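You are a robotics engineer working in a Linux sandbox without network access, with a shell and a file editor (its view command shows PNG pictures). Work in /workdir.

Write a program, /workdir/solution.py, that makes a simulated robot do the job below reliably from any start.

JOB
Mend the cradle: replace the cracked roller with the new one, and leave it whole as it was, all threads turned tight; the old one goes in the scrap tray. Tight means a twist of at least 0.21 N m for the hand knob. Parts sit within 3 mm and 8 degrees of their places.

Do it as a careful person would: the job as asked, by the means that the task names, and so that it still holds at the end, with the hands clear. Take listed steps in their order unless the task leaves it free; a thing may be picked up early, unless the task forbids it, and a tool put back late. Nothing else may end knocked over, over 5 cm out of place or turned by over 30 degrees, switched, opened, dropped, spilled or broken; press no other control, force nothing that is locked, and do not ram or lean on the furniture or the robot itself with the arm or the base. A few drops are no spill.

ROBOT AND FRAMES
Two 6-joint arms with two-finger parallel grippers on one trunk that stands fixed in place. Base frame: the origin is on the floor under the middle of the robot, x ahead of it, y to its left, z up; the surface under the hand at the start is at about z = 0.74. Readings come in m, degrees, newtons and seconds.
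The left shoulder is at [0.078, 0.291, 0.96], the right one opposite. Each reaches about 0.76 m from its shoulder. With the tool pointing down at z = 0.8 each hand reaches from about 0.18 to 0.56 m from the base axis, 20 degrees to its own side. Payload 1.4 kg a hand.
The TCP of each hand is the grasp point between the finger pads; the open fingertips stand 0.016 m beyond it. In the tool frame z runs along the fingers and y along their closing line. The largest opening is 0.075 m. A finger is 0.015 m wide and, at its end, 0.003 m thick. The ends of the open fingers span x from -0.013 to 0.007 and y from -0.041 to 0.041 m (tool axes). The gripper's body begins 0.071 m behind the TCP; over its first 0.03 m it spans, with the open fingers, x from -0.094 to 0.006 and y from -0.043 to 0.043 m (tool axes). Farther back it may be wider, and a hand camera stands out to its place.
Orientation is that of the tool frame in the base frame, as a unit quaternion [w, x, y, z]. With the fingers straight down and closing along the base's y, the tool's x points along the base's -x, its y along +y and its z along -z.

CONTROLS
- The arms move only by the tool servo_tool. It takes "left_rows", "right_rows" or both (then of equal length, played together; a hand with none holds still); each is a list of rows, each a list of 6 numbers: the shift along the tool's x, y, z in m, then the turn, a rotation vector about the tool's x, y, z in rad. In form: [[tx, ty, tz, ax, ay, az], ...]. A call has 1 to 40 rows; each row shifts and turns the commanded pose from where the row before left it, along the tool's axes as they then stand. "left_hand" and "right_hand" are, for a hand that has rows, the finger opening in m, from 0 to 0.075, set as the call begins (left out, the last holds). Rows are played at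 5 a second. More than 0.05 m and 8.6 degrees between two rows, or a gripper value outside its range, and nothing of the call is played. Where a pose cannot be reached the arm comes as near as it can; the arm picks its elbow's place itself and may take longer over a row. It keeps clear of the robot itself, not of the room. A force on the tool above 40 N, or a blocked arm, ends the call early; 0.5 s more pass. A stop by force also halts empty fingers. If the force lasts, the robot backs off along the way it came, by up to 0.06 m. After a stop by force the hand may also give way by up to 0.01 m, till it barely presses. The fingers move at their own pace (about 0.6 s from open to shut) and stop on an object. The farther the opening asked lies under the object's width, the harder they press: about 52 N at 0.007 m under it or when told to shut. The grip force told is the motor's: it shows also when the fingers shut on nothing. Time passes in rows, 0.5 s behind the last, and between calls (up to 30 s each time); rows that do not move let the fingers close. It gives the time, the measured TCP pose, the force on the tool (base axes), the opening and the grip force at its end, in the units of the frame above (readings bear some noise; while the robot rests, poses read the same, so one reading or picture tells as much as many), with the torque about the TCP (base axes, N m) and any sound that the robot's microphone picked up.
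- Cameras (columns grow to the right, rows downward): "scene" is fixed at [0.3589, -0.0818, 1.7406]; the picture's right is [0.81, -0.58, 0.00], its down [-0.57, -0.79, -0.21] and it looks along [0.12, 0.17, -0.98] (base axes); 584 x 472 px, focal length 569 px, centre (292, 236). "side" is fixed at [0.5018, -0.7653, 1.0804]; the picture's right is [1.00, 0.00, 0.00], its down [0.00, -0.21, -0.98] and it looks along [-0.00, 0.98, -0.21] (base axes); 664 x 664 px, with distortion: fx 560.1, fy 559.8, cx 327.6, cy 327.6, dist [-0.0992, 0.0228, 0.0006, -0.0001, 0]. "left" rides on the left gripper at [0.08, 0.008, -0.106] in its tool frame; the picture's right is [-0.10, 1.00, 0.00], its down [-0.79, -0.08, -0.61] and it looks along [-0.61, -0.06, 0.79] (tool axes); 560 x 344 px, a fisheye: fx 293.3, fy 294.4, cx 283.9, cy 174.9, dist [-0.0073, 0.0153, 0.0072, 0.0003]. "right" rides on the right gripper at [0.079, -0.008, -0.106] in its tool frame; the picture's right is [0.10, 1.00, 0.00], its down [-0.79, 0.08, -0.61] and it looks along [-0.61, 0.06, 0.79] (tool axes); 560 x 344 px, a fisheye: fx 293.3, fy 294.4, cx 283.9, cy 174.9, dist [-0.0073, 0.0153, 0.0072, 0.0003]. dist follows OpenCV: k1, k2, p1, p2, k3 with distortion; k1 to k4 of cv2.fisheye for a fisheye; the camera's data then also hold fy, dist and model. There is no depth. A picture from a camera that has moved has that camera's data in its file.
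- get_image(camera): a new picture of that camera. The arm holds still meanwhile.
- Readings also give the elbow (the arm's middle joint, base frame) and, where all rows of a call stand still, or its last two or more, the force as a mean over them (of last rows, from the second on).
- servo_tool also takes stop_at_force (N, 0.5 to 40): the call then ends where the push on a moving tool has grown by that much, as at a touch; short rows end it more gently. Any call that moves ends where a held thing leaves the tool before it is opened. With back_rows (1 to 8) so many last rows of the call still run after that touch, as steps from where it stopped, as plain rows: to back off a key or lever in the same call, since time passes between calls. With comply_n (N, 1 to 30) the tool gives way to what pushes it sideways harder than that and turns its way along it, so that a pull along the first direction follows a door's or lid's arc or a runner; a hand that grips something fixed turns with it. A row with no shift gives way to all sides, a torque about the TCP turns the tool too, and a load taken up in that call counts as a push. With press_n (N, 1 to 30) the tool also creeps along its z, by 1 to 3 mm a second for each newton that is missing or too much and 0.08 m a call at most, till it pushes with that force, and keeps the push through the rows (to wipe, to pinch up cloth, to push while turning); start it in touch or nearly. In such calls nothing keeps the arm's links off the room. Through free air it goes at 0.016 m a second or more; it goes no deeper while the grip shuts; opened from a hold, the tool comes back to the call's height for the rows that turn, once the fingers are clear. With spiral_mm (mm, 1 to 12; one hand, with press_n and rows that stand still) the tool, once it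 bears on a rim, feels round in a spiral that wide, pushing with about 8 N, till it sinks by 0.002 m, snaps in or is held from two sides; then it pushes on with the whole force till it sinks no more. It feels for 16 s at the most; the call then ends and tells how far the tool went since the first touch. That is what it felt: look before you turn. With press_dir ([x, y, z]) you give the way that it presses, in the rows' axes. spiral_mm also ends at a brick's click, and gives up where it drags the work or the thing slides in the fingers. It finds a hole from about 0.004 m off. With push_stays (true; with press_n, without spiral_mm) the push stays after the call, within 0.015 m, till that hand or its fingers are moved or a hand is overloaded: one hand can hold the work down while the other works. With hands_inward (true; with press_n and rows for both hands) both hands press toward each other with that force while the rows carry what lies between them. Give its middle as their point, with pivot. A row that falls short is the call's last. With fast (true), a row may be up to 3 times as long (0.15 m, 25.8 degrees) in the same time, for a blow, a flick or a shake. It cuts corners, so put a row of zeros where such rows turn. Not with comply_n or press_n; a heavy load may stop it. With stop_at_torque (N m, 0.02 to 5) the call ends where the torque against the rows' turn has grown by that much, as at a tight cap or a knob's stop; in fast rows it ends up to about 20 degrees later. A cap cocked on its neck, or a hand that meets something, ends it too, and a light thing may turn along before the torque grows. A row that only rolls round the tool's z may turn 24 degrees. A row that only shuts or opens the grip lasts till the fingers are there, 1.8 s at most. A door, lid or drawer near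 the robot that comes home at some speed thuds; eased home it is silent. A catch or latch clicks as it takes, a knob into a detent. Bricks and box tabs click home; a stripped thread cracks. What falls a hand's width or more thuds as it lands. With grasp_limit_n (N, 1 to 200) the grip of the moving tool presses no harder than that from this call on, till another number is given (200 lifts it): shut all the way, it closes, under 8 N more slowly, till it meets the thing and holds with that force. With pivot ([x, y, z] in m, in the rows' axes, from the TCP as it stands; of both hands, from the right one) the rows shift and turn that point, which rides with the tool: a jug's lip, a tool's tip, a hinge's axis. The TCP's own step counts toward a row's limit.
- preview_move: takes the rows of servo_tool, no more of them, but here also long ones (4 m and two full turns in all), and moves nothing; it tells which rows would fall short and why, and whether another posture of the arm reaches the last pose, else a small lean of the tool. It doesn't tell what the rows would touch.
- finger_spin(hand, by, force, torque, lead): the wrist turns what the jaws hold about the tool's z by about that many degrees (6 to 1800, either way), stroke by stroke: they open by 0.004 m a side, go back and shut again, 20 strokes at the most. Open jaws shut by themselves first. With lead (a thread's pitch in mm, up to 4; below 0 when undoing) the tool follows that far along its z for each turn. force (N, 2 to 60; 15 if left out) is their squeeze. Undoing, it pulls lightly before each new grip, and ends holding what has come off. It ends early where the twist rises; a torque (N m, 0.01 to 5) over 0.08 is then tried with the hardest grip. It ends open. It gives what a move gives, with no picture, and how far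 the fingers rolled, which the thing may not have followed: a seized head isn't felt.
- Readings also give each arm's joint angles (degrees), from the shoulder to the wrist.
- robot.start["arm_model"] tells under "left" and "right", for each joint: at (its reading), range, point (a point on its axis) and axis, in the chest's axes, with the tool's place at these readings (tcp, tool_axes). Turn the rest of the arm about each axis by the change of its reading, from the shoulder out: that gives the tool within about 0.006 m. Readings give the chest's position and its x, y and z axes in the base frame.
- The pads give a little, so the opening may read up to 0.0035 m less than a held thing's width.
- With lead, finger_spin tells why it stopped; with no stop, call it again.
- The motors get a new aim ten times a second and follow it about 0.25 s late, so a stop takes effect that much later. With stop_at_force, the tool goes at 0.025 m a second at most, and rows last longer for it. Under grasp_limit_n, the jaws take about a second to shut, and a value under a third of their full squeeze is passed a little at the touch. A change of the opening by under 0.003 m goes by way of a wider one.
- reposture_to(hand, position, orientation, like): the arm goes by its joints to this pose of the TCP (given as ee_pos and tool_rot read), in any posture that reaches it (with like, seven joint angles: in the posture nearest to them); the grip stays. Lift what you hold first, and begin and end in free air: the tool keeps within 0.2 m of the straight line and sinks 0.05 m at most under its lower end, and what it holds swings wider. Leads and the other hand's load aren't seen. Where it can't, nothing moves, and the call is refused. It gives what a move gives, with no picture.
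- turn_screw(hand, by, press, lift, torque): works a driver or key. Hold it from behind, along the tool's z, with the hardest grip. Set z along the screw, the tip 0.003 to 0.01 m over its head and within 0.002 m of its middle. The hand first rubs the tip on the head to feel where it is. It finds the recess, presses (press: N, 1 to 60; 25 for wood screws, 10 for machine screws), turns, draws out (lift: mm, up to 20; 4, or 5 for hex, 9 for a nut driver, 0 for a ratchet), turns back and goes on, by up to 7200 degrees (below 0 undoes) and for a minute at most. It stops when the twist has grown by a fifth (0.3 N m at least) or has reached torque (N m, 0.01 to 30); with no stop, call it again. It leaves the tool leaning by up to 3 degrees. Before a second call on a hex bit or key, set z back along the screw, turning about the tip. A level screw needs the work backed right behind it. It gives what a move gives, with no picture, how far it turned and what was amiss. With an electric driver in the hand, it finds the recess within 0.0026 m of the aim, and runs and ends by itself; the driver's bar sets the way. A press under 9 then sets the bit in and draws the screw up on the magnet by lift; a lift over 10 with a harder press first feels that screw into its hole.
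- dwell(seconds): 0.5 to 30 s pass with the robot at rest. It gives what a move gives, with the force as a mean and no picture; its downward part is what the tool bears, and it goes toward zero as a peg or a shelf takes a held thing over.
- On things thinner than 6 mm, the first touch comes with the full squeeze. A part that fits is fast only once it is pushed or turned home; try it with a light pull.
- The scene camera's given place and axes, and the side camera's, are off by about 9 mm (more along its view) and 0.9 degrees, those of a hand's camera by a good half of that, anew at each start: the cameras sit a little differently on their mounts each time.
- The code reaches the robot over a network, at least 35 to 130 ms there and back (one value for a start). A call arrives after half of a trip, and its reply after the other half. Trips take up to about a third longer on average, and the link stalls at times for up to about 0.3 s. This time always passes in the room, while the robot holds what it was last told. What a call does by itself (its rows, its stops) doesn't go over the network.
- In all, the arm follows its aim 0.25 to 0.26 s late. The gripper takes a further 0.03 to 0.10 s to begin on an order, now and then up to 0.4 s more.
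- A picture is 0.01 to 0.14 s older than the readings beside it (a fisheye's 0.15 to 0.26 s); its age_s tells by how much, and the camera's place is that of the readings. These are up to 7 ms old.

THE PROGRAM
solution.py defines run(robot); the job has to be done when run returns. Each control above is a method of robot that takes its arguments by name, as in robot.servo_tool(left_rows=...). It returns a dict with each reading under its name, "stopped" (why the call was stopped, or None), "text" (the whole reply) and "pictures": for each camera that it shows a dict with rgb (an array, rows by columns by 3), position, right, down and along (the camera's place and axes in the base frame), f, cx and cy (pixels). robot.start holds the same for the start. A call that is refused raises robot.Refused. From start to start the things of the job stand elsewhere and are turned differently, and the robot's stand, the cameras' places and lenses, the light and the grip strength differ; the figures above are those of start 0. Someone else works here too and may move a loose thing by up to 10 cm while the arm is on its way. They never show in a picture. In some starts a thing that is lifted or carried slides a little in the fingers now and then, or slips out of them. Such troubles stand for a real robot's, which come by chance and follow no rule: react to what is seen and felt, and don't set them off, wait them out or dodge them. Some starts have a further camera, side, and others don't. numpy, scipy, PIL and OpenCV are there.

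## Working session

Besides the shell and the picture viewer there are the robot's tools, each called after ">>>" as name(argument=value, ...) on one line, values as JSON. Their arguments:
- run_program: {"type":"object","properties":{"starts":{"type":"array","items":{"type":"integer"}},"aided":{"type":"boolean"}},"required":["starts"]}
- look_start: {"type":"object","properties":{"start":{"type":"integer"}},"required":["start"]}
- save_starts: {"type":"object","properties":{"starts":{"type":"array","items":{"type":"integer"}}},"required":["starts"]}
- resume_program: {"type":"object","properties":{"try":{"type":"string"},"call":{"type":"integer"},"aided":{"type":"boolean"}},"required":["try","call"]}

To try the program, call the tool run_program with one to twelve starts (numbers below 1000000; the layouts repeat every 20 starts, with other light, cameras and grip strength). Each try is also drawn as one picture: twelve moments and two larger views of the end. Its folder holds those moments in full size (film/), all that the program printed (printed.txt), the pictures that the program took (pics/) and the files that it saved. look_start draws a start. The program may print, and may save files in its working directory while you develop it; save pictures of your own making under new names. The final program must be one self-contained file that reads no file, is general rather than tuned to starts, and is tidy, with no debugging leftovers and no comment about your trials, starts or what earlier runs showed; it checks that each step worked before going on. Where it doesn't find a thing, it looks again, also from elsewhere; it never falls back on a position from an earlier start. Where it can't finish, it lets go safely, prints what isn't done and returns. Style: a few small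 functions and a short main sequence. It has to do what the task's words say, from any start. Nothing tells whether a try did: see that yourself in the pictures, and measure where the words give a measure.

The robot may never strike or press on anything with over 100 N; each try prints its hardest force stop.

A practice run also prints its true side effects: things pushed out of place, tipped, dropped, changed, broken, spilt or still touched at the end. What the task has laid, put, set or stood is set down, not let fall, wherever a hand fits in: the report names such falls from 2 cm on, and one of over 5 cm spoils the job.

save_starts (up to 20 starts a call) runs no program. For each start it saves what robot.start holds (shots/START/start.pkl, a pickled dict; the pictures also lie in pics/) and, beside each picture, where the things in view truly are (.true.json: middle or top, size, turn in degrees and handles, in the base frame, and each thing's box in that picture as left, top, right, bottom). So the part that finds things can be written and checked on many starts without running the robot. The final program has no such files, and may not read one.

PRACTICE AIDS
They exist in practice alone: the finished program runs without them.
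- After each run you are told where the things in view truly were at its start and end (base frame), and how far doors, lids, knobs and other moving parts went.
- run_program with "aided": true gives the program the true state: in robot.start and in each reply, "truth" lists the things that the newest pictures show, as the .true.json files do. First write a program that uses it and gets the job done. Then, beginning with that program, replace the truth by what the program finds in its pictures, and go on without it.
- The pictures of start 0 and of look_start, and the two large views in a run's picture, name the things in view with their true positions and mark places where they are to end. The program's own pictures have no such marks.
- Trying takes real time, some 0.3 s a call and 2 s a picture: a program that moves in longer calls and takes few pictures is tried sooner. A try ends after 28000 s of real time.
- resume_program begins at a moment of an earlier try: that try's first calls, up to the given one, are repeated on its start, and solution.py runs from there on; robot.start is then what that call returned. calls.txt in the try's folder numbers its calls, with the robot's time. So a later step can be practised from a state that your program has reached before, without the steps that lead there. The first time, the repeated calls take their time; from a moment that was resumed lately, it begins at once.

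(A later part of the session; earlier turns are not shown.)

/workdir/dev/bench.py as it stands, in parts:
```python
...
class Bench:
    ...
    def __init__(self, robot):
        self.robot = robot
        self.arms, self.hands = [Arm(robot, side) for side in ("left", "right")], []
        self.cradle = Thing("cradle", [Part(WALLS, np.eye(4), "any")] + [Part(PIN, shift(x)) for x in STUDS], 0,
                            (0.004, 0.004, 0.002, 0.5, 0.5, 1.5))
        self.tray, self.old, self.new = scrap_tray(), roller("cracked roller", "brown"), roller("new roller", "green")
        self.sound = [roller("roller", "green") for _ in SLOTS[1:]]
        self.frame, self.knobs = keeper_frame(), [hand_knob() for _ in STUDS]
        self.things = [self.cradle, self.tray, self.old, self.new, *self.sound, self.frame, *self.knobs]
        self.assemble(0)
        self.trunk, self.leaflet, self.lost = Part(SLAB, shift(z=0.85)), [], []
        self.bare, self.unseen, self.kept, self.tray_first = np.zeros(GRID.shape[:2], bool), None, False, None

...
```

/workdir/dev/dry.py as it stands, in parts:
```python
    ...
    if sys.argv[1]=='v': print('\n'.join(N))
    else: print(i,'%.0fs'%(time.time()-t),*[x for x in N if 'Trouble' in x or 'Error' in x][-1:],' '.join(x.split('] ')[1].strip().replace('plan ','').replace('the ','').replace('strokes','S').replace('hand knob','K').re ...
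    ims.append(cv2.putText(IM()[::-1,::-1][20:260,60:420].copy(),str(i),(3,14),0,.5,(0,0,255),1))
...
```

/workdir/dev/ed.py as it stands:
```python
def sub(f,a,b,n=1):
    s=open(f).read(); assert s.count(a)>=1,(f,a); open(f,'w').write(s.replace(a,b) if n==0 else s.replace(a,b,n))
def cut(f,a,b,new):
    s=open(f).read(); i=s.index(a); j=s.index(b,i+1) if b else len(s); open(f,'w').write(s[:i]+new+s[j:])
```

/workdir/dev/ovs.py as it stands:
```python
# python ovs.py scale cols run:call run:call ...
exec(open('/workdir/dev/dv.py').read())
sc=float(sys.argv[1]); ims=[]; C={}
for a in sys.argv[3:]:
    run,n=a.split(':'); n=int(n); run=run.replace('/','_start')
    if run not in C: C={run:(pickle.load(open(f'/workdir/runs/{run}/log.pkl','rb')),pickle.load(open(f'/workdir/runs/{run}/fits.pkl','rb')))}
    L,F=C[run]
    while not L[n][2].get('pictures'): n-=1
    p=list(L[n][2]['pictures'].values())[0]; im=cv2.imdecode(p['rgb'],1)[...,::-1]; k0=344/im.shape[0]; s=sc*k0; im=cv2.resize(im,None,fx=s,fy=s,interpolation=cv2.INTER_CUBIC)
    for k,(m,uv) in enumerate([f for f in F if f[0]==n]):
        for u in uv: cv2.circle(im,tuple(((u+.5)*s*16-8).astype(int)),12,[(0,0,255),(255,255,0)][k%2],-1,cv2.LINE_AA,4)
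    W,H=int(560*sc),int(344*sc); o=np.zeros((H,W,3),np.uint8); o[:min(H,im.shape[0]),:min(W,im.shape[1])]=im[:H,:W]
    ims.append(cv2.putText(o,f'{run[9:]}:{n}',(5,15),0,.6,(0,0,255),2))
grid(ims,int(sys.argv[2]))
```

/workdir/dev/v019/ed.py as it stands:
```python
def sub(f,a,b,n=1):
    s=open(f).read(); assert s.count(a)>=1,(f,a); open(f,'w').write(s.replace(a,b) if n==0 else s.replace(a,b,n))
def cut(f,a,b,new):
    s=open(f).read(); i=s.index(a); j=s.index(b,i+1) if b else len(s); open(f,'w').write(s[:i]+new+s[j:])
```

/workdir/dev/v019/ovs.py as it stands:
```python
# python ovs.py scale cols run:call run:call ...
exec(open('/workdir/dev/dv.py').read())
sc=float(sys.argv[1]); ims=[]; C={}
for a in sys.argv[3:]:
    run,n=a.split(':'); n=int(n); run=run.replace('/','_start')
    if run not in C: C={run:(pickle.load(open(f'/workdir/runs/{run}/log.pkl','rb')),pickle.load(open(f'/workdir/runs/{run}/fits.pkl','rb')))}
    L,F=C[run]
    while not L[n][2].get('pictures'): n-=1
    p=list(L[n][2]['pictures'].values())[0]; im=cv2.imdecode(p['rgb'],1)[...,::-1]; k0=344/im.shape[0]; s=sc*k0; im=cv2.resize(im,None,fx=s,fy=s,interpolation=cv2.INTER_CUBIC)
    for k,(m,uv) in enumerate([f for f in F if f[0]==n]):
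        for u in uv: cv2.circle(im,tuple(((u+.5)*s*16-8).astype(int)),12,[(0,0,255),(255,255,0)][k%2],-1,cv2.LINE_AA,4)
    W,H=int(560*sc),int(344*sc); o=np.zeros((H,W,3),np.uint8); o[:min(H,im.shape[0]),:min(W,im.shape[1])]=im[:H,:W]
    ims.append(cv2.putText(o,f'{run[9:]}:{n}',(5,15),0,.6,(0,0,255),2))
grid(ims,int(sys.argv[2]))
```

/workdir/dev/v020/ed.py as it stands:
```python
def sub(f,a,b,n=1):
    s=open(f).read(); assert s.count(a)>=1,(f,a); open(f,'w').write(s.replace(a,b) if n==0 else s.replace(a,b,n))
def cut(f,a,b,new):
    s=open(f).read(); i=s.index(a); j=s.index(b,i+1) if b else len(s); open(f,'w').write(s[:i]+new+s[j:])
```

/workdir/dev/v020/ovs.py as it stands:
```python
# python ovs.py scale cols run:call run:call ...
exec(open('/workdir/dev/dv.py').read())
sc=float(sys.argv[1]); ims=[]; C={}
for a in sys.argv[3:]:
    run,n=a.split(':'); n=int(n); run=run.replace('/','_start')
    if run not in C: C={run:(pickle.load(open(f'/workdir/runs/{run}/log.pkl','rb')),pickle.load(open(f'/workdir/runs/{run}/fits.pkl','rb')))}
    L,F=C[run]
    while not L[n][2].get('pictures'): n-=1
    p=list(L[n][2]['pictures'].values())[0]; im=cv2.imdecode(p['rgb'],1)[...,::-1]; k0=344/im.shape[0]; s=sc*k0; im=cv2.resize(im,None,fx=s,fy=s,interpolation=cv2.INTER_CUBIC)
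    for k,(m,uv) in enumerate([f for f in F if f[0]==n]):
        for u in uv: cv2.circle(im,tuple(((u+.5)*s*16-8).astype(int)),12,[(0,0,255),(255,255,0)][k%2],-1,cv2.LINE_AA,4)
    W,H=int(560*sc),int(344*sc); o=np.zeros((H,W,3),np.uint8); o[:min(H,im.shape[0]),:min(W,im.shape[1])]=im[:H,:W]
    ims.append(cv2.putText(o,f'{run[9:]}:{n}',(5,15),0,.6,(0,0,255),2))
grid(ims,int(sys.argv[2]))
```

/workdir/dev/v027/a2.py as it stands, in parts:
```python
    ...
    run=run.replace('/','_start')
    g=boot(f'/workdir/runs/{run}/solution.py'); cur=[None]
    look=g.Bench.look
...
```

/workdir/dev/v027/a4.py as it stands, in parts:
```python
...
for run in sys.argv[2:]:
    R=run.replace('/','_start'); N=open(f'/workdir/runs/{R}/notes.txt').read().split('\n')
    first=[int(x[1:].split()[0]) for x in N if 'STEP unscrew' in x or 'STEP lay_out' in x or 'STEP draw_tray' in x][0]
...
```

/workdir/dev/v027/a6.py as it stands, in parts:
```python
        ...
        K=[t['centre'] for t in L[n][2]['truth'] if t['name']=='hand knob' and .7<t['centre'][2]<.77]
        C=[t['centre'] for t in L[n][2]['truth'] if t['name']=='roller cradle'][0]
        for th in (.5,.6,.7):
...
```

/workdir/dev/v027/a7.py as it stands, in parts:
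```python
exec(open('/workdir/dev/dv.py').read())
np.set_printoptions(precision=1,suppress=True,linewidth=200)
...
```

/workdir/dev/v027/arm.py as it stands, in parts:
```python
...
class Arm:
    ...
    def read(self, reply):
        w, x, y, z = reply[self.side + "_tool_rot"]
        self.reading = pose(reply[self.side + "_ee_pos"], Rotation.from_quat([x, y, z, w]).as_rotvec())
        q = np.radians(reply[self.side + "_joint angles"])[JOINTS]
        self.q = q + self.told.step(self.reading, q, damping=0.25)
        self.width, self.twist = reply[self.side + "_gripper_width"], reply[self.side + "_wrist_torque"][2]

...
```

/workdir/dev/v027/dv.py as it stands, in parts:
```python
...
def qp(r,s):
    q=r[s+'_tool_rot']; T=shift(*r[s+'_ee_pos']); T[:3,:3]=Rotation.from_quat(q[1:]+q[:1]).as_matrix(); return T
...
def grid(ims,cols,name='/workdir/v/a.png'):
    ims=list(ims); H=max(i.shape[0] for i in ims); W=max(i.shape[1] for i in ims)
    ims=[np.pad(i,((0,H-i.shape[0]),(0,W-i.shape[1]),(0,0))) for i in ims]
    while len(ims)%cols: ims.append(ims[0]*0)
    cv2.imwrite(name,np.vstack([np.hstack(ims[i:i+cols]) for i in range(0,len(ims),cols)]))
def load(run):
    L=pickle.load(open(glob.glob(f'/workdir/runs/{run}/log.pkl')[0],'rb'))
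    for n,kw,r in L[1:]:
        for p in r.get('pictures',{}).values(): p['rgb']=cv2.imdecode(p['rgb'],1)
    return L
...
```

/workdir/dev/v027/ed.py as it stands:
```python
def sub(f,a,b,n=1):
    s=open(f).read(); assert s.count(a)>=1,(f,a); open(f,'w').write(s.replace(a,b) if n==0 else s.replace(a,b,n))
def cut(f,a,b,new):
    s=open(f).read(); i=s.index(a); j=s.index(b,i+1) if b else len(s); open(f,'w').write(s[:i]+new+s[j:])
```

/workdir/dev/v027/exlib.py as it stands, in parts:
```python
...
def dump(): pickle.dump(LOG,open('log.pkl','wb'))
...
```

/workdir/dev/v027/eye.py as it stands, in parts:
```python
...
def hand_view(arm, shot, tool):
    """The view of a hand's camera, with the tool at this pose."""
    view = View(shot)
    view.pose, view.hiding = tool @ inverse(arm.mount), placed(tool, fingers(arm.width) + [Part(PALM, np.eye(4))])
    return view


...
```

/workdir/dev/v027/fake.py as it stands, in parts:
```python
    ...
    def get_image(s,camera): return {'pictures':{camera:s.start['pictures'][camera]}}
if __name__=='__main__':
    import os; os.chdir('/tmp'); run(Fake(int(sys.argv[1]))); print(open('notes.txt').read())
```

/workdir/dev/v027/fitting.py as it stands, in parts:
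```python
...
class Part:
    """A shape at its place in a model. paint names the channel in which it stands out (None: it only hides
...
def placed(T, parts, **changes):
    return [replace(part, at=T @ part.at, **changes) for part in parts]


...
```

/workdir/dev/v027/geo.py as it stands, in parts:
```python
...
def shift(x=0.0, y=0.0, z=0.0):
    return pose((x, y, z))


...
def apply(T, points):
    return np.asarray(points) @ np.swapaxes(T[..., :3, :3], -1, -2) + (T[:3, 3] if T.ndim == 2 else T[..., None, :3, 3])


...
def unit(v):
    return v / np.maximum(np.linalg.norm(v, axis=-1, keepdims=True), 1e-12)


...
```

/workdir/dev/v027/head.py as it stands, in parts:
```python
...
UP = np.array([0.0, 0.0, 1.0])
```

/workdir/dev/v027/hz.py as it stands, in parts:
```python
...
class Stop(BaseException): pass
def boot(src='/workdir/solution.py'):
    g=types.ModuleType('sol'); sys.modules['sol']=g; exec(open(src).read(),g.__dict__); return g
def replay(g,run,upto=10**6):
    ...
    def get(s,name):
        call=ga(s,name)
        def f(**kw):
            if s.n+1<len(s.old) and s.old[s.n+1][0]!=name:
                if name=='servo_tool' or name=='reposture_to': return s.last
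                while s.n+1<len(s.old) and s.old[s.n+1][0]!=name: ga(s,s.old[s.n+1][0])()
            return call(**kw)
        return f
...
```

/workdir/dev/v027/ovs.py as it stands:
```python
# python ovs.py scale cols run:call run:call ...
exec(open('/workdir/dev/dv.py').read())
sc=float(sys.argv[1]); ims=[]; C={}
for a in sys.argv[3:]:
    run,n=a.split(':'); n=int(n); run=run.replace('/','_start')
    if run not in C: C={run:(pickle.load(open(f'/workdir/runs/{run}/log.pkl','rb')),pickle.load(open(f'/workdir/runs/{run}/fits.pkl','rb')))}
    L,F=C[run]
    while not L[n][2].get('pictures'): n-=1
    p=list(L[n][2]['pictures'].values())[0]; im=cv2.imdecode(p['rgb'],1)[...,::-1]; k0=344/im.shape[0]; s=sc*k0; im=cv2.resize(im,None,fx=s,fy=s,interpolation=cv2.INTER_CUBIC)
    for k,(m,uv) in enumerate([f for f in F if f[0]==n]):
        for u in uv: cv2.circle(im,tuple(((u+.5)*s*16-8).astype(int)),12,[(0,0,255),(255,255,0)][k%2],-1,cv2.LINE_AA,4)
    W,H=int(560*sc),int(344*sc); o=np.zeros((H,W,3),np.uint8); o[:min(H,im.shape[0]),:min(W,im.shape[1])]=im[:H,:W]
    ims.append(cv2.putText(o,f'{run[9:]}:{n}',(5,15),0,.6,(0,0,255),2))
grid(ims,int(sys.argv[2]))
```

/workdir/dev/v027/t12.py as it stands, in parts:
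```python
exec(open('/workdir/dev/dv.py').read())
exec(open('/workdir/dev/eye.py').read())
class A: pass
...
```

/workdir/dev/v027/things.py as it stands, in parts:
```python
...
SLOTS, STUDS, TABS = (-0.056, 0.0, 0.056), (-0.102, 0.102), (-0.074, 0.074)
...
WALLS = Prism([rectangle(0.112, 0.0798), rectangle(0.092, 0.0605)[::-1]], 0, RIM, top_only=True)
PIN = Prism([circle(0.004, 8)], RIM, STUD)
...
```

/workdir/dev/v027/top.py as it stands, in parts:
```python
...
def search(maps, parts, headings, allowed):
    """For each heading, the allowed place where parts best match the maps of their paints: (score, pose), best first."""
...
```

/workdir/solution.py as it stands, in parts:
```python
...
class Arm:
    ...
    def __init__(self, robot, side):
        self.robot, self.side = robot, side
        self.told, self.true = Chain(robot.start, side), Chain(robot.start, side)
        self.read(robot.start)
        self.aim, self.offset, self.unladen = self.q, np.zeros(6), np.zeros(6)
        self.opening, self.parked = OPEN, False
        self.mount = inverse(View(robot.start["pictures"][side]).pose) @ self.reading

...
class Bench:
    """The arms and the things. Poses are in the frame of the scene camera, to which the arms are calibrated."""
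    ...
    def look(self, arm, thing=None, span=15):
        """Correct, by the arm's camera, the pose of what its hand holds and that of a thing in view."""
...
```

```bash
cd /workdir/dev; cat hz.py; cat > s1.py <<'E'
# error of the estimate at the mouth, along 'farther', and the outcome
exec(open('/workdir/dev/dv.py').read())
import re
out=[]
for d in sorted(glob.glob('/workdir/runs/0*_start*')):
    if d.split('/')[-1][:3] not in sys.argv[1:]: continue
    N=open(d+'/notes.txt').read().split('\n')
    if not any(' above ' in x for x in N): continue
    L=pickle.load(open(d+'/log.pkl','rb')); name=None
    for i,x in enumerate(N):
        m=re.search(r'\] take (.*) (left|right) ',x)
        if m: name,side=m.groups()
        if ' above ' in x and name!='hand knob':
            n=int(x[1:].split()[0]); e=np.array(re.search(r'above \[(.*?)\]',x).group(1).split(),float)
            r=L[n][2]; k=n
            while 'truth' not in L[k][2]: k-=1
            tr=L[k][2]['truth']; T=qp(r,side)
            c=[t for t in tr if t['name']=='roller cradle']; o=[t for t in tr if t['name']=={'new roller':'roller'}.get(name,name)]
            if not c or not o: continue
            o=max(o,key=lambda t:t['centre'][2]); off=(np.array(o['centre'])-c[0]['centre'])*1000; off[2]-=7.5 if 'roller' in name else 32
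            far=unit(np.cross(T[:3,1],UP)); lat=np.cross(UP,far)
            downs=[]
            for y in N[i+1:]:
                if ' above ' in y or 'STEP' in y: break
                if ' down ' in y: downs.append(np.array(re.search(r'down \[(.*?)\]',y).group(1).split(),float).round().tolist())
            bias=off-e[:3]
            out.append((name,d.split('/')[-1].replace('_start','/'),n,np.degrees(np.arccos(-T[2,2])),bias@far,bias@lat,bias[2],off@far,off@lat,downs))
pickle.dump(out,open('/tmp/s1.pkl','wb'))
for name in('new roller','keeper frame'):
    A=[o for o in out if o[0]==name]; B=np.array([o[4:7] for o in A])
    print(name,len(A),'median',np.median(B,0),'mad',np.median(abs(B-np.median(B,0)),0)*1.48,'sd',B.std(0))
    for o in A:
        if len(o[9])>1 or abs(o[4])>2: print('  ',o[1],o[2],'tilt %.0f bias %.1f %.1f %.1f off %.1f %.1f'%o[3:9],o[9])
E
python s1.py 019 020 021 022 023 028
```

```text
# harness: source of a build, replayed on a run's log
import pickle,sys,types
class Stop(BaseException): pass
def boot(src='/workdir/solution.py'):
    g=types.ModuleType('sol'); sys.modules['sol']=g; exec(open(src).read(),g.__dict__); return g
def replay(g,run,upto=10**6):
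    class Rb:
        start=None; Refused=KeyError
        def __getattr__(s,n):
            def f(**k): raise Stop
            return f
    g.REPLAY=(run,upto); R=g.REC=g.Rec(Rb()); g.say=R.say; g.FITS.clear()
    try: g.job(R)
    except Stop: pass
    except g.Trouble as t: print('trouble',t)
    return R
def lenient(g):
    """replay that rides over small divergences"""
    ga=g.Rec.__getattr__
    def get(s,name):
        call=ga(s,name)
        def f(**kw):
            if s.n+1<len(s.old) and s.old[s.n+1][0]!=name:
                if name=='servo_tool' or name=='reposture_to': return s.last
                while s.n+1<len(s.old) and s.old[s.n+1][0]!=name: ga(s,s.old[s.n+1][0])()
            return call(**kw)
        return f
    g.Rec.__getattr__=getTraceback (most recent call last):
  File "/workdir/dev/s1.py", line 9, in <module>
    L=pickle.load(open(d+'/log.pkl','rb')); name=None
                  ~~~~^^^^^^^^^^^^^^^^^^^
FileNotFoundError: [Errno 2] No such file or directory: '/workdir/runs/021_start5/log.pkl'
```

```bash
cd /workdir/dev; sed -i "s|if not any(' above ' in x for x in N): continue|if not any(' above ' in x for x in N) or not glob.glob(d+'/log.pkl'): continue|" s1.py; python s1.py 019 020 021 022 023 028; python - <<'E'
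import pickle
L=pickle.load(open('/workdir/runs/028_start100/log.pkl','rb'))
for n in list(range(78,91))+list(range(103,124)):
    r=L[n][2]; t=[(t['centre'],t['tilt']) for t in r.get('truth',[]) if t['name']=='roller' and t['centre'][0]>.6]
    print(n,L[n][0],r.get('time_s'),r.get('right_ee_pos'),r.get('right_gripper_width'),r.get('right_finger_force'),t)
E
python ovs.py 1.5 2 028/100:83 028/100:103 028/100:116
```

```text
new roller 45 median [ 0.82 -0.07 -1.43] mad [0.4  0.49 0.43] sd [0.55 0.58 1.35]
   020/4 411 tilt 23 bias 0.7 -0.7 -1.4 off 0.6 -0.8 [[13.0, 9.0], [0.0, 1.0]]
   020/8 441 tilt 30 bias 0.8 1.1 -2.1 off 0.2 1.4 [[14.0, 10.0], [0.0, 1.0]]
   021/15 415 tilt 12 bias 1.1 -0.1 -1.4 off 0.9 -0.5 [[13.0, 13.0], [-0.0, 4.0]]
   021/19 396 tilt 23 bias 1.1 -0.1 -1.2 off 1.4 -0.3 [[10.0, 1.0], [4.0, 1.0]]
   023/20 724 tilt 17 bias -0.2 0.1 -1.4 off -0.4 0.9 [[9.0, 10.0], [0.0, 2.0]]
   023/21 532 tilt 25 bias 1.6 0.3 1.9 off -0.9 -0.4 [[18.0, 1.0], [1.0, 3.0]]
   023/25 569 tilt 3 bias -0.2 -0.2 -1.6 off -0.3 -0.9 [[-11.0, 22.0], [-11.0, 26.0]]
   023/28 562 tilt 29 bias 1.3 -0.1 -1.3 off 0.8 0.6 [[14.0, 9.0], [0.0, 1.0]]
   023/31 691 tilt 21 bias 0.7 -0.8 -1.6 off 1.0 0.2 [[9.0, 2.0], [1.0, 2.0]]
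   023/32 747 tilt 16 bias 0.9 0.1 0.4 off 1.2 -0.8 [[12.0, 1.0], [0.0, 1.0]]
   023/43 760 tilt 17 bias 1.7 0.1 -8.5 off 2.8 1.5 [[14.0, 13.0], [-0.0, 2.0]]
   028/109 761 tilt 26 bias 1.0 -0.4 -1.1 off 1.3 -0.5 [[14.0, 13.0], [12.0, 2.0]]
   028/109 842 tilt 27 bias 1.5 -0.4 -0.9 off 1.3 -0.5 [[13.0, 12.0], [13.0, 3.0]]
   028/109 870 tilt 23 bias 1.7 -0.5 -1.9 off 1.3 -0.5 [[14.0, 13.0], [14.0, 6.0]]
   028/112 706 tilt 16 bias 0.6 -0.8 -1.1 off 1.1 -0.8 [[14.0, 10.0], [13.0, 2.0]]
keeper frame 81 median [ 0.03 -0.16  0.5 ] mad [2.53 1.08 1.97] sd [2.82 0.99 1.94]
   020/0 616 tilt 12 bias 1.9 0.6 -0.4 off 1.9 0.8 [[20.0, 19.0], [24.0, 21.0]]
   020/0 639 tilt 12 bias 3.0 0.9 -0.6 off 2.8 1.1 [[20.0, 19.0], [21.0, 21.0]]
   020/0 666 tilt 13 bias 2.2 1.1 -1.6 off 2.8 1.2 [[20.0, 19.0], [19.0, 21.0]]
   020/0 690 tilt 14 bias 2.6 1.2 -1.1 off 1.8 0.8 [[1.0, 3.0]]
   020/13 579 tilt 19 bias -4.1 1.1 0.5 off -3.4 1.2 [[18.0, 20.0], [2.0, 2.0]]
   020/2 437 tilt 6 bias -1.1 -0.5 -0.4 off -1.0 -1.0 [[11.0, 8.0], [1.0, 0.0]]
   020/6 433 tilt 4 bias 3.3 -1.7 2.8 off 2.5 -2.0 [[25.0, -2.0], [3.0, 19.0]]
   020/6 458 tilt 12 bias 2.0 -0.9 2.1 off 2.8 -1.1 [[1.0, 1.0]]
   020/8 488 tilt 3 bias 0.1 -0.0 -0.4 off 0.0 0.0 [[7.0, 9.0], [6.0, 4.0]]
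   021/10 458 tilt 0 bias 2.8 -0.5 -1.2 off 2.0 -0.9 [[21.0, 19.0], [21.0, 4.0]]
   021/13 662 tilt 20 bias -4.8 0.5 1.3 off -4.2 0.6 [[18.0, 20.0], [19.0, 14.0]]
   021/13 691 tilt 21 bias -6.0 1.1 1.6 off -6.2 1.6 [[18.0, 19.0], [19.0, 14.0]]
   021/18 438 tilt 2 bias 5.3 0.3 0.6 off 4.9 0.9 [[18.0, 18.0], [19.0, 19.0]]
   021/18 459 tilt 1 bias 6.4 0.5 0.6 off 6.1 0.0 [[18.0, 17.0], [20.0, 19.0]]
   021/18 480 tilt 1 bias 5.8 0.5 0.2 off 4.9 0.8 [[19.0, 17.0], [19.0, 19.0]]
   021/18 507 tilt 4 bias 5.5 0.2 0.5 off 5.1 -0.1 [[20.0, 18.0], [21.0, 19.0]]
   021/18 533 tilt 6 bias 5.7 0.7 0.6 off 5.9 1.0 [[19.0, 18.0], [20.0, 19.0]]
   021/19 442 tilt 15 bias -0.1 -0.3 -0.2 off 0.5 -0.8 [[19.0, 20.0], [6.0, 20.0]]
   021/8 552 tilt 1 bias 0.1 0.9 2.3 off 0.3 1.4 [[9.0, 19.0], [20.0, 30.0]]
   023/27 480 tilt 4 bias 0.7 -0.2 2.8 off 1.0 -0.1 [[19.0, 7.0], [1.0, -0.0]]
   023/37 597 tilt 37 bias 1.8 0.3 3.2 off 0.7 0.7 [[30.0, 20.0], [20.0, 21.0]]
   023/37 619 tilt 40 bias 1.1 0.8 2.5 off 1.5 1.4 [[30.0, 20.0], [19.0, 20.0]]
   023/37 647 tilt 43 bias 3.9 -1.5 -0.1 off -0.8 -2.1 [[23.0, 25.0], [14.0, 11.0]]
   023/37 671 tilt 45 bias 2.1 0.3 -1.6 off 6.4 0.4 [[21.0, 22.0], [17.0, 18.0]]
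   023/37 745 tilt 34 bias 0.0 1.9 -0.9 off 0.8 2.1 [[20.0, 21.0], [18.0, 18.0]]
   023/37 769 tilt 40 bias -2.1 4.1 0.9 off -2.0 5.0 [[13.0, 23.0], [13.0, 22.0]]
   023/37 794 tilt 42 bias 1.1 -0.2 -0.8 off -3.6 -0.6 [[13.0, 24.0], [1.0, 1.0]]
   028/102 607 tilt 7 bias 0.3 -1.3 -1.1 off 1.0 -1.0 [[15.0, 18.0], [22.0, 4.0]]
   028/103 817 tilt 13 bias -0.8 0.7 -0.5 off 2.1 -0.7 [[19.0, 19.0], [1.0, 1.0]]
   028/106 510 tilt 0 bias -4.1 -0.4 4.6 off -3.5 -0.9 [[16.0, 15.0], [15.0, 15.0]]
   028/106 539 tilt 0 bias -5.4 -0.9 4.7 off -4.4 -0.5 [[18.0, 19.0], [16.0, 15.0]]
   028/106 565 tilt 1 bias -4.5 -1.2 4.0 off -8.9 -1.0 [[15.0, 15.0], [17.0, 15.0]]
   028/106 592 tilt 1 bias -4.9 -0.2 4.0 off -1.3 -0.6 [[16.0, 14.0], [15.0, 15.0]]
   028/106 693 tilt 0 bias -5.4 -0.9 4.4 off -4.8 -1.4 [[15.0, 15.0], [16.0, 16.0]]
   028/106 716 tilt 1 bias -5.8 -0.2 4.1 off -6.3 0.2 [[15.0, 14.0], [15.0, 15.0]]
   028/106 741 tilt 1 bias -4.3 -1.3 3.4 off -8.9 -1.0 [[17.0, 14.0], [17.0, 15.0]]
   028/106 765 tilt 2 bias -0.4 -1.6 2.5 off 3.8 -1.3 [[19.0, 16.0], [20.0, 6.0]]
   028/106 837 tilt 1 bias -3.5 -0.9 3.8 off -3.5 -0.9 [[17.0, 14.0], [18.0, 15.0]]
   028/106 865 tilt 1 bias -3.4 -1.0 4.1 off -3.5 -0.9 [[16.0, 15.0], [16.0, 15.0]]
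   028/106 894 tilt 2 bias -3.5 -0.6 4.1 off -7.3 0.5 [[17.0, 14.0], [17.0, 14.0]]
   028/106 927 tilt 4 bias 0.0 -0.7 2.3 off 3.7 -4.5 [[19.0, 15.0], [21.0, 9.0]]
   028/106 1027 tilt 0 bias -3.7 -0.4 4.6 off -3.2 0.1 [[16.0, 14.0], [17.0, 15.0]]
   028/106 1049 tilt 0 bias -3.0 -0.7 3.5 off -3.5 -0.9 [[17.0, 15.0], [16.0, 14.0]]
   028/106 1072 tilt 1 bias -2.9 -0.5 3.0 off -6.7 -0.8 [[17.0, 15.0], [17.0, 15.0]]
   028/106 1096 tilt 1 bias -2.9 -0.3 4.1 off 1.9 -0.7 [[18.0, 15.0], [19.0, 16.0]]
   028/114 514 tilt 6 bias -4.2 0.6 0.3 off -4.2 0.6 []
   028/114 599 tilt 4 bias 2.1 0.7 2.5 off 3.0 1.0 []
   028/116 497 tilt 3 bias 0.5 -1.4 1.1 off 2.5 -1.6 [[18.0, 19.0], [-1.0, -1.0]]
   028/117 611 tilt 34 bias 1.0 0.7 -0.8 off 1.5 1.4 [[20.0, 21.0], [13.0, 19.0]]
   028/117 638 tilt 42 bias 1.0 0.6 2.3 off 1.5 1.3 [[19.0, 19.0], [6.0, 8.0]]
   028/117 666 tilt 46 bias 2.0 -0.8 1.6 off -1.5 -1.3 [[28.0, 21.0], [8.0, 21.0]]
   028/117 696 tilt 50 bias 2.5 -2.0 -1.5 off 6.3 -1.0 [[22.0, 21.0], [20.0, 8.0]]
   028/117 777 tilt 33 bias 1.2 -0.2 -1.0 off -0.6 2.1 [[20.0, 22.0], [20.0, 20.0]]
   028/117 801 tilt 42 bias 2.8 -1.3 1.2 off 2.8 -1.5 [[30.0, 20.0], [20.0, 21.0]]
   028/117 829 tilt 50 bias 3.5 -1.9 -2.0 off 1.3 -1.5 [[21.0, 20.0], [1.0, 1.0]]
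78 get_image None None None None [([0.745, -0.065, 0.764], 0)]
79 servo_tool 145.9 [0.7087, -0.0984, 0.7847] 0.0458 0.1 [([0.745, -0.065, 0.764], 0)]
80 dwell 147.0 [0.7084, -0.0982, 0.7841] 0.0458 0.0 [([0.745, -0.065, 0.764], 0)]
81 dwell 148.1 [0.7083, -0.0981, 0.7838] 0.0458 0.0 [([0.745, -0.065, 0.764], 0)]
82 dwell 149.2 [0.7079, -0.0978, 0.7835] 0.0458 0.0 [([0.745, -0.065, 0.764], 0)]
83 get_image None None None None [([0.745, -0.065, 0.764], 0)]
84 servo_tool 152.3 [0.7305, -0.0804, 0.774] 0.0458 0.1 [([0.792, -0.086, 0.764], 122)]
85 servo_tool 153.8 [0.7301, -0.0808, 0.7716] 0.0 35.2 [([0.792, -0.086, 0.764], 122)]
86 reposture_to 154.6 [0.7304, -0.0809, 0.7731] 0.0 35.5 [([0.792, -0.086, 0.764], 122)]
87 servo_tool 155.5 [0.7307, -0.081, 0.7733] 0.0 35.5 [([0.792, -0.086, 0.764], 122)]
88 servo_tool 156.7 [0.7307, -0.081, 0.7733] 0.0143 0.0 [([0.792, -0.086, 0.764], 122)]
89 servo_tool 158.8 [0.7289, -0.0814, 0.7971] 0.0143 0.0 [([0.792, -0.086, 0.764], 122)]
90 reposture_to 159.6 [0.7272, -0.082, 0.7953] 0.0143 0.0 [([0.792, -0.086, 0.764], 122)]
103 get_image None None None None [([0.792, -0.086, 0.764], 122)]
104 servo_tool 194.5 [0.773, -0.1124, 0.7753] 0.0461 0.1 [([0.795, -0.086, 0.764], 124)]
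105 servo_tool 196.9 [0.7701, -0.111, 0.7748] 0.0461 0.1 [([0.795, -0.086, 0.764], 124)]
106 servo_tool 199.4 [0.7716, -0.1127, 0.775] 0.0458 0.0 [([0.795, -0.086, 0.764], 124)]
107 servo_tool 200.6 [0.7719, -0.1129, 0.7746] 0.0381 51.7 [([0.795, -0.086, 0.764], 124)]
108 servo_tool 203.3 [0.7631, -0.1152, 0.7831] 0.0381 52.0 [([0.785, -0.089, 0.766], 127)]
109 servo_tool 205.9 [0.7628, -0.1161, 0.7831] 0.0381 52.2 [([0.785, -0.089, 0.769], 127)]
110 servo_tool 208.6 [0.7692, -0.1156, 0.8015] 0.0381 51.9 [([0.792, -0.089, 0.788], 125)]
111 servo_tool 211.1 [0.7693, -0.1131, 0.8023] 0.0381 51.4 [([0.792, -0.086, 0.789], 125)]
112 dwell 212.2 [0.7695, -0.1129, 0.8026] 0.0381 51.8 [([0.792, -0.086, 0.79], 125)]
113 dwell 213.3 [0.7693, -0.1128, 0.8022] 0.0381 51.5 [([0.792, -0.086, 0.789], 125)]
114 dwell 214.4 [0.7691, -0.1127, 0.8018] 0.0381 51.8 [([0.792, -0.086, 0.789], 125)]
115 dwell 215.6 [0.7692, -0.1124, 0.8013] 0.0381 51.8 [([0.792, -0.086, 0.788], 125)]
116 get_image None None None None [([0.792, -0.086, 0.788], 125)]
117 reposture_to 217.3 [0.7689, -0.1122, 0.8008] 0.0381 51.5 [([0.792, -0.086, 0.788], 125)]
118 servo_tool 220.3 [0.7683, -0.1041, 0.9452] 0.0 35.8 [([0.813, -0.126, 0.764], 124)]
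119 reposture_to 221.2 [0.7701, -0.1014, 0.9514] 0.0 35.9 [([0.813, -0.126, 0.764], 124)]
120 reposture_to 222.1 [0.77, -0.1003, 0.9524] 0.0 35.6 [([0.813, -0.126, 0.764], 124)]
121 servo_tool 222.9 [0.7709, -0.0998, 0.9532] 0.0 36.1 [([0.813, -0.126, 0.764], 124)]
122 servo_tool 224.2 [0.7709, -0.0998, 0.9531] 0.0139 0.0 [([0.813, -0.126, 0.764], 124)]
123 reposture_to 225.0 [0.7706, -0.1004, 0.953] 0.0139 0.1 [([0.813, -0.126, 0.764], 124)]
```

View /workdir/v/a.png

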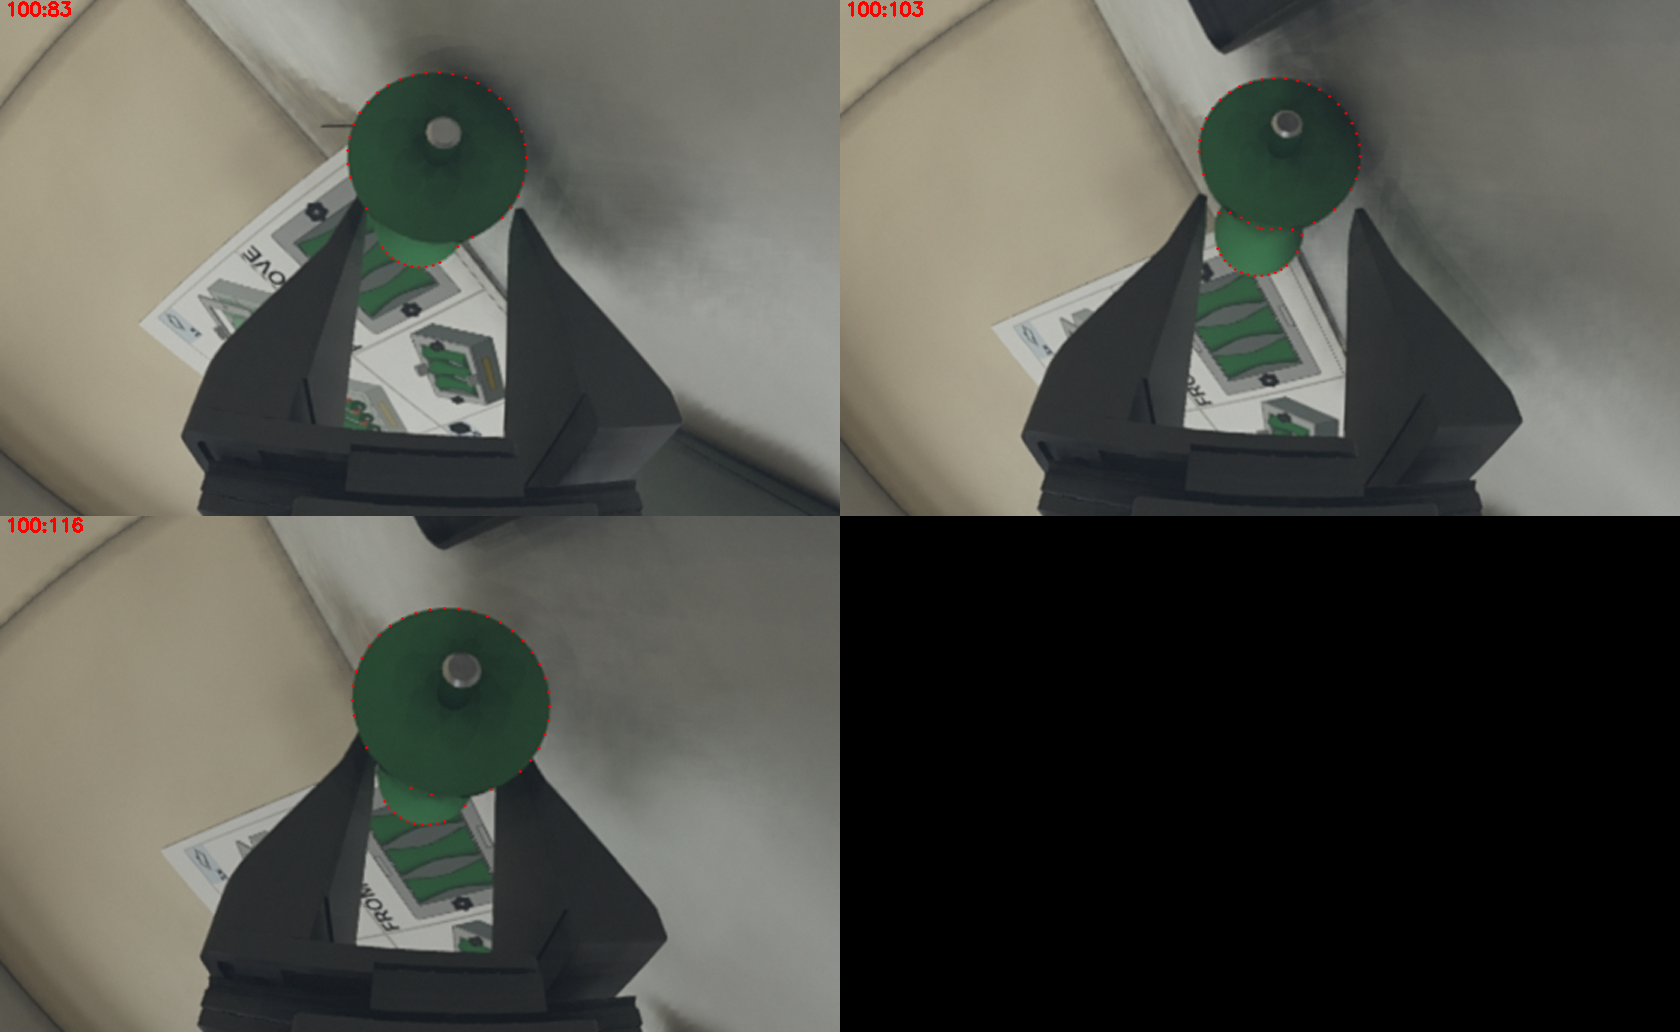

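```bash
cd /workdir/dev; mkdir -p fr; cat > cf.py <<'E'
# collect the looks at a held frame from replays
from hz import *
import numpy as np,os,time,re
os.chdir('/tmp')
for run in sys.argv[1:]:
    run=run.replace('/','_start'); t=time.time()
    N=open(f'/workdir/runs/{run}/notes.txt').read().split('\n')
    last=[int(x[1:].split()[0]) for x in N if 'hand keeper frame' in x]
    if not last: continue
    g=boot(f'/workdir/runs/{run}/solution.py'); out=[]; look=g.Bench.look; grasp=[0]
    def new(b,arm,thing=None,*a,**k):
        held=b.frame.holder is arm; before=b.frame.at.copy()
        look(b,arm,thing,*a,**k)
        if held:
            R=g.REC; grasp[0]+=thing is None
            out.append(dict(run=run,n=R.n,grasp=grasp[0],pic=R.log[R.n][2]['pictures'][arm.side],tool=arm.pose,mount=arm.mount,width=arm.width,before=before,after=b.frame.at.copy(),
              cradle=b.cradle.at.copy(),saw=thing is b.cradle,truth=R.truth,rollers=[x.at for x in b.held(b.cradle)]))
    g.Bench.look=new
    try: replay(g,run,last[-1])
    except AssertionError as e: print(run,e)
    pickle.dump(out,open(f'/workdir/dev/fr/{run}.pkl','wb')); print(run,len(out),'of',len(last),'%.0fs'%(time.time()-t),flush=True)
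E
export OMP_NUM_THREADS=1 OPENBLAS_NUM_THREADS=1
(timeout 560 python cf.py 028/106 028/102 028/103 028/105 028/112 021/18 020/0 021/10 020/6 023/27 023/28 023/31 > /tmp/c1.txt 2>&1 &) ; timeout 560 python cf.py 028/114 028/115 028/116 028/117 028/118 021/13 020/13 023/37 023/32 023/43 023/21 023/25 > /tmp/c2.txt 2>&1; cat /tmp/c1.txt /tmp/c2.txt
```

```text
Trouble: the keeper frame does not go into its place
Trouble: the keeper frame does not go into its place
Trouble: the keeper frame does not go into its place
Trouble: the fingers are not on the keeper frame
028_start106 85 of 85 310s
028_start102 11 of 11 43s
028_start103 7 of 7 38s
028_start105 6 of 6 30s
Trouble: something is in the way of the right hand
028_start112 6 of 6 48s
Trouble: the keeper frame does not go into its place
021_start18 32 of 32 43s
Trouble: the fingers are not on the new roller
Trouble: the cracked roller is not where it was
020_start0 21 of 21 42s
Trouble: the fingers are not on the keeper frame
Trouble: the fingers are not on the keeper frame
028_start114 14 of 14 53s
Trouble: the left arm stopped in row 2 (left hand): the held thing left the tool; the commanded pose is now the measured one
Trouble: the right arm stopped in row 9 (right hand): the held thing left the tool; the commanded pose is now the measured one
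Trouble: the right arm stopped in row 13 (right hand): the held thing left the tool; the commanded pose is now the measured one
028_start115 6 of 6 57s
028_start116 7 of 7 22s
Trouble: the keeper frame does not go into its place
028_start117 38 of 38 152s
028_start118 6 of 6 35s
021_start13 16 of 16 72s
Trouble: something is in the way of the left hand
020_start13 6 of 6 40s
Trouble: the keeper frame does not go into its place
023_start37 38 of 38 121s
```

```bash
cd /workdir/dev; cat > ef.py <<'E'
exec(open('/workdir/dev/dv.py').read())
say=shot=lambda *a:None
exec(open('/workdir/dev/eye.py').read())
from types import SimpleNamespace as NS
D=[]
for f in sorted(glob.glob('/workdir/dev/fr/*.pkl')):
    d=pickle.load(open(f,'rb'))
    for g in sorted({x['grasp'] for x in d})[:2]: D.append([x for x in d if x['grasp']==g][:7])
CR=[Part(WALLS, np.eye(4), "any")] + [Part(PIN, shift(x)) for x in STUDS]
def mkview(x):
    arm=NS(mount=x['mount'],width=x['width'],pose=x['tool'])
    v=hand_view(arm,{**x['pic'],'rgb':cv2.imdecode(x['pic']['rgb'],1)},x['tool']); v.hiding=v.hiding+placed(x['cradle'],CR)
    return v,arm
def bias(x,at):
    c=[t for t in x['truth'] if t['name']=='roller cradle']; o=[t for t in x['truth'] if t['name']=='keeper frame']
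    if not(c and o and x['saw']): return None
    off=(np.array(o[0]['centre'])-c[0]['centre'])*1000
    me=(apply(x['tool']@at,[0,0,.015])-apply(x['cradle'],[0,0,.0355]))*1000
    far=unit(np.cross(x['tool'][:3,1],UP)); b=off-me
    return np.array([b@far,b@np.cross(UP,far),b[2]])
def report(fn,verbose=True):
    B=[]
    for G in D:
        at=G[0]['before']; row=[]
        for x in G:
            at,sh=fn(x,at); b=bias(x,at)
            if b is not None: B.append(b); row.append('%4.1f/%4.1f/%4.1f %.2f'%(*b,sh))
        if verbose: print(G[0]['run'][:3],G[0]['run'][9:].ljust(3),' | '.join(row))
    B=np.array(B); print('mean',B.mean(0),'sd',B.std(0),'p90',np.percentile(abs(B-np.median(B,0)),90,axis=0),'n>2',(np.hypot(*B.T[:2])>2).sum(),len(B))
if __name__=='__main__':
    report(lambda x,at:(x['after'],0))
    ims=[]
    for k in (0,2,7,12):
        x=D[k][3]; im=cv2.imdecode(x['pic']['rgb'],1)[...,::-1]; ims.append(cv2.resize(im,None,fx=1.7,fy=1.7,interpolation=cv2.INTER_CUBIC))
    grid(ims,2)
E
python ef.py
```

```text
020 0   
020 0    2.4/-0.3/ 0.1 0.00 |  2.2/ 1.3/-0.7 0.00 |  2.5/ 1.3/ 0.0 0.00 |  1.8/ 0.8/-0.3 0.00 |  2.9/ 0.8/-1.0 0.00 |  3.5/ 1.2/-0.5 0.00
020 13   0.3/ 0.2/-0.1 0.00 | -2.3/ 0.1/ 1.6 0.00 | -3.9/ 1.5/ 1.1 0.00 | -3.7/ 1.5/ 0.7 0.00 |  0.6/ 2.9/-0.4 0.00
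021 13  
021 13  -0.7/ 0.3/ 0.6 0.00 | -2.3/ 0.6/ 1.1 0.00 | -5.2/ 0.1/ 1.1 0.00 | -5.0/ 0.6/ 1.6 0.00 | -1.1/ 1.3/ 2.9 0.00 | -0.8/ 0.8/ 0.6 0.00
021 18  
021 18   6.4/ 0.0/ 1.1 0.00 |  5.2/-1.0/ 1.9 0.00 |  6.3/-0.1/ 1.3 0.00 |  8.9/-0.4/ 1.4 0.00 | 11.3/ 0.3/ 0.9 0.00 |  6.4/ 0.8/ 0.1 0.00
023 37  
023 37  -0.5/ 0.1/ 1.6 0.00 | -0.1/-0.2/ 2.9 0.00 |  1.8/ 0.4/ 3.1 0.00 |  1.0/-0.3/ 0.3 0.00 |  2.1/-0.3/-0.8 0.00 |  3.3/ 0.4/ 2.4 0.00
028 102 
028 102  0.6/-1.0/-0.6 0.00 |  0.4/-0.2/ 0.2 0.00 |  0.1/-1.5/-0.2 0.00 |  0.2/-2.5/ 2.0 0.00 |  0.1/-1.9/-0.6 0.00 |  0.4/-1.3/-0.3 0.00
028 103 
028 103 -0.3/ 0.2/-0.1 0.00 | -1.0/ 0.2/ 0.1 0.00 | -0.4/ 0.1/ 0.2 0.00 | -0.5/-0.1/ 0.5 0.00 | -0.1/-0.6/-0.7 0.00
028 105 
028 105 -1.8/-1.1/ 1.4 0.00 | -1.3/-0.5/ 1.3 0.00 | -1.3/ 0.3/ 1.1 0.00 | -0.9/ 0.5/ 1.2 0.00
028 106 
028 106 -3.7/-1.1/ 3.8 0.00 | -3.6/-1.1/ 4.9 0.00 | -4.9/-1.1/ 4.7 0.00 | -5.0/-1.6/ 4.4 0.00 | -4.7/-1.9/ 4.2 0.00 | -3.9/-0.6/ 4.9 0.00
028 112 
028 112 -0.0/ 0.0/ 0.3 0.00 | -0.4/ 0.5/ 1.1 0.00 | -0.2/-0.3/ 1.1 0.00 | -0.6/ 0.2/ 0.8 0.00
028 114 
028 114  1.8/ 1.0/ 0.1 0.00 |  1.7/ 0.8/ 0.3 0.00 | -3.5/ 0.8/ 0.6 0.00
028 115 
028 115  1.6/-0.1/ 0.1 0.00 |  1.4/ 0.9/-0.3 0.00 |  0.4/ 1.0/ 0.4 0.00 |  1.1/ 0.9/ 1.2 0.00
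028 116 
028 116 -0.0/-0.5/ 1.8 0.00 | -0.4/-1.1/ 1.4 0.00 | -0.3/-0.7/ 1.3 0.00 | -0.4/-0.7/ 1.3 0.00 |  0.3/-0.4/ 1.7 0.00
028 117 
028 117  0.8/ 0.2/-0.2 0.00 | -2.5/ 0.3/-1.3 0.00 |  0.9/ 0.2/-0.6 0.00 | -2.0/-0.3/-0.8 0.00 |  0.7/ 0.1/ 1.8 0.00 |  1.1/ 1.1/ 2.4 0.00
028 118 
028 118  2.3/ 0.2/ 0.4 0.00 |  1.4/ 0.8/ 0.4 0.00 |  0.6/ 0.9/ 0.3 0.00 |  1.3/ 1.3/-0.6 0.00
mean [0.25 0.07 0.95] sd [2.98 0.92 1.41] p90 [5.1  1.37 2.21] n>2 33 76Traceback (most recent call last):
  File "/workdir/dev/ef.py", line 34, in <module>
    x=D[k][3]; im=cv2.imdecode(x['pic']['rgb'],1)[...,::-1]; ims.append(cv2.resize(im,None,fx=1.7,fy=1.7,interpolation=cv2.INTER_CUBIC))
      ~~~~^^^
IndexError: list index out of range
```

View /workdir/v/a.png

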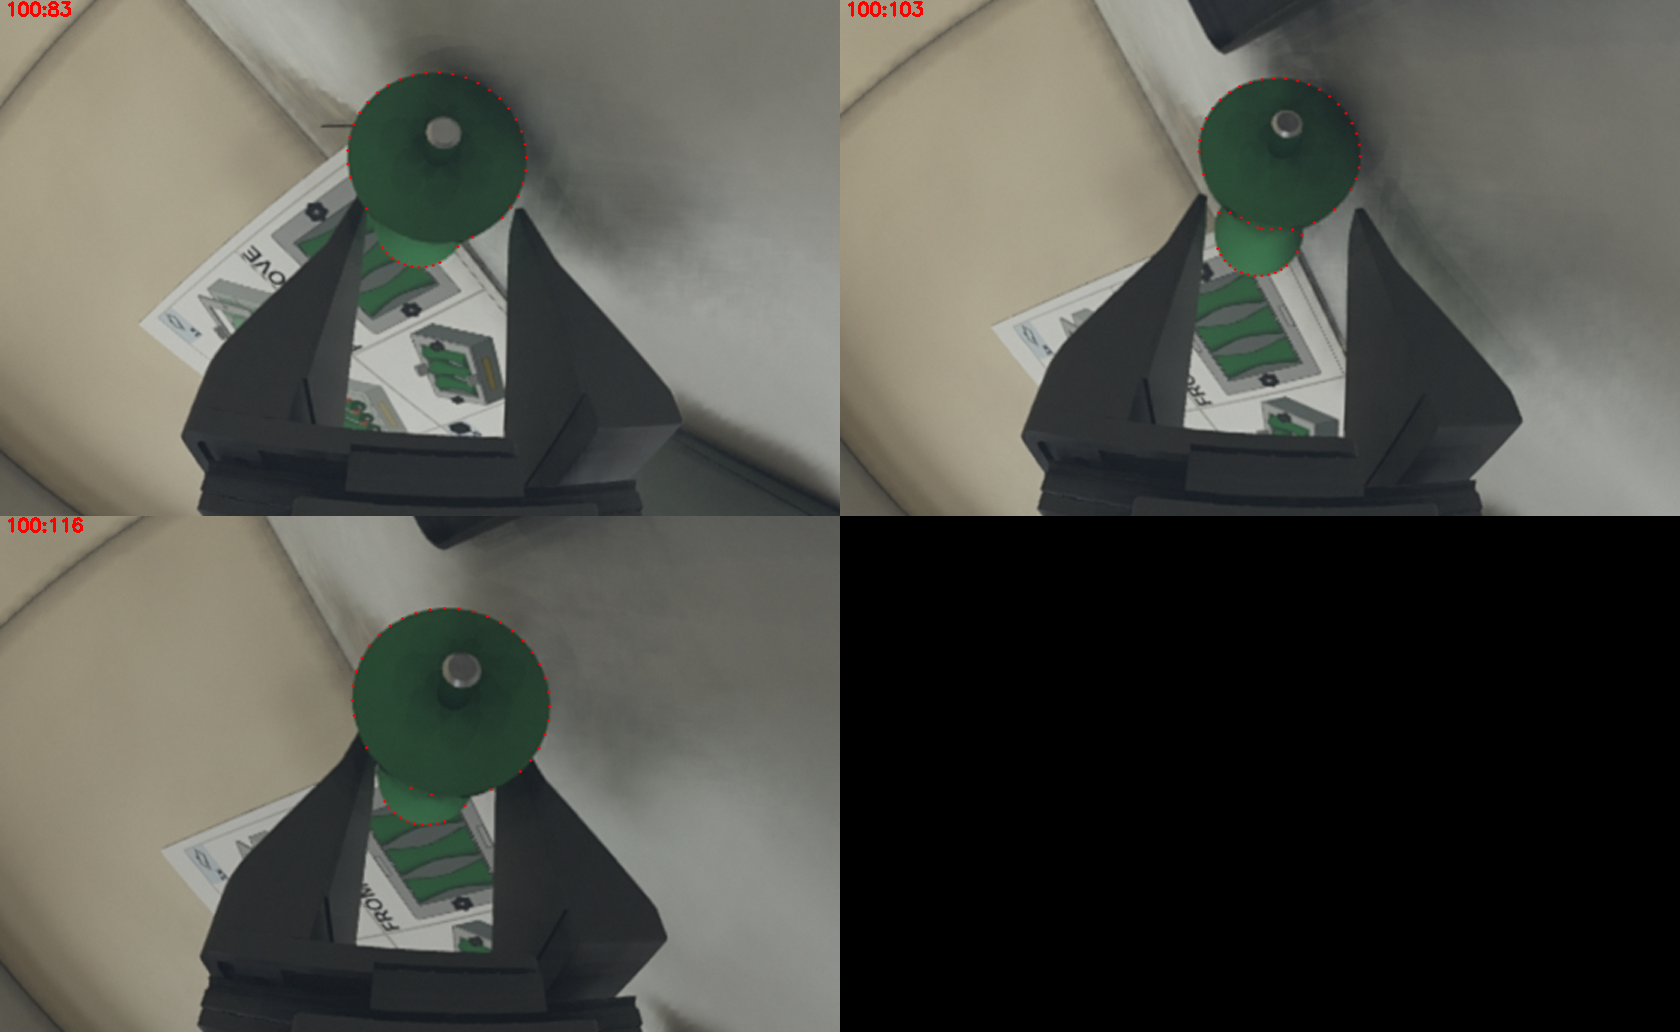

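```bash
cd /workdir/dev; python - <<'E'
from ed import *
sub('ef.py',"for g in sorted({x['grasp'] for x in d})[:2]:","for g in sorted({x['grasp'] for x in d if x['saw']})[:2]:")
sub('ef.py',"""    report(lambda x,at:(x['after'],0))
""","")
sub('ef.py',"for k in (0,2,7,12):","print([(i,G[0]['run']) for i,G in enumerate(D)])\n    for k in map(int,sys.argv[1:]):")
E
python ef.py 0 2 4 10
```

```text
[(0, '020_start0'), (1, '020_start13'), (2, '021_start13'), (3, '021_start18'), (4, '021_start18'), (5, '023_start37'), (6, '023_start37'), (7, '028_start102'), (8, '028_start103'), (9, '028_start105'), (10, '028_start106'), (11, '028_start106'), (12, '028_start112'), (13, '028_start114'), (14, '028_start114'), (15, '028_start115'), (16, '028_start116'), (17, '028_start117'), (18, '028_start117'), (19, '028_start118')]
```

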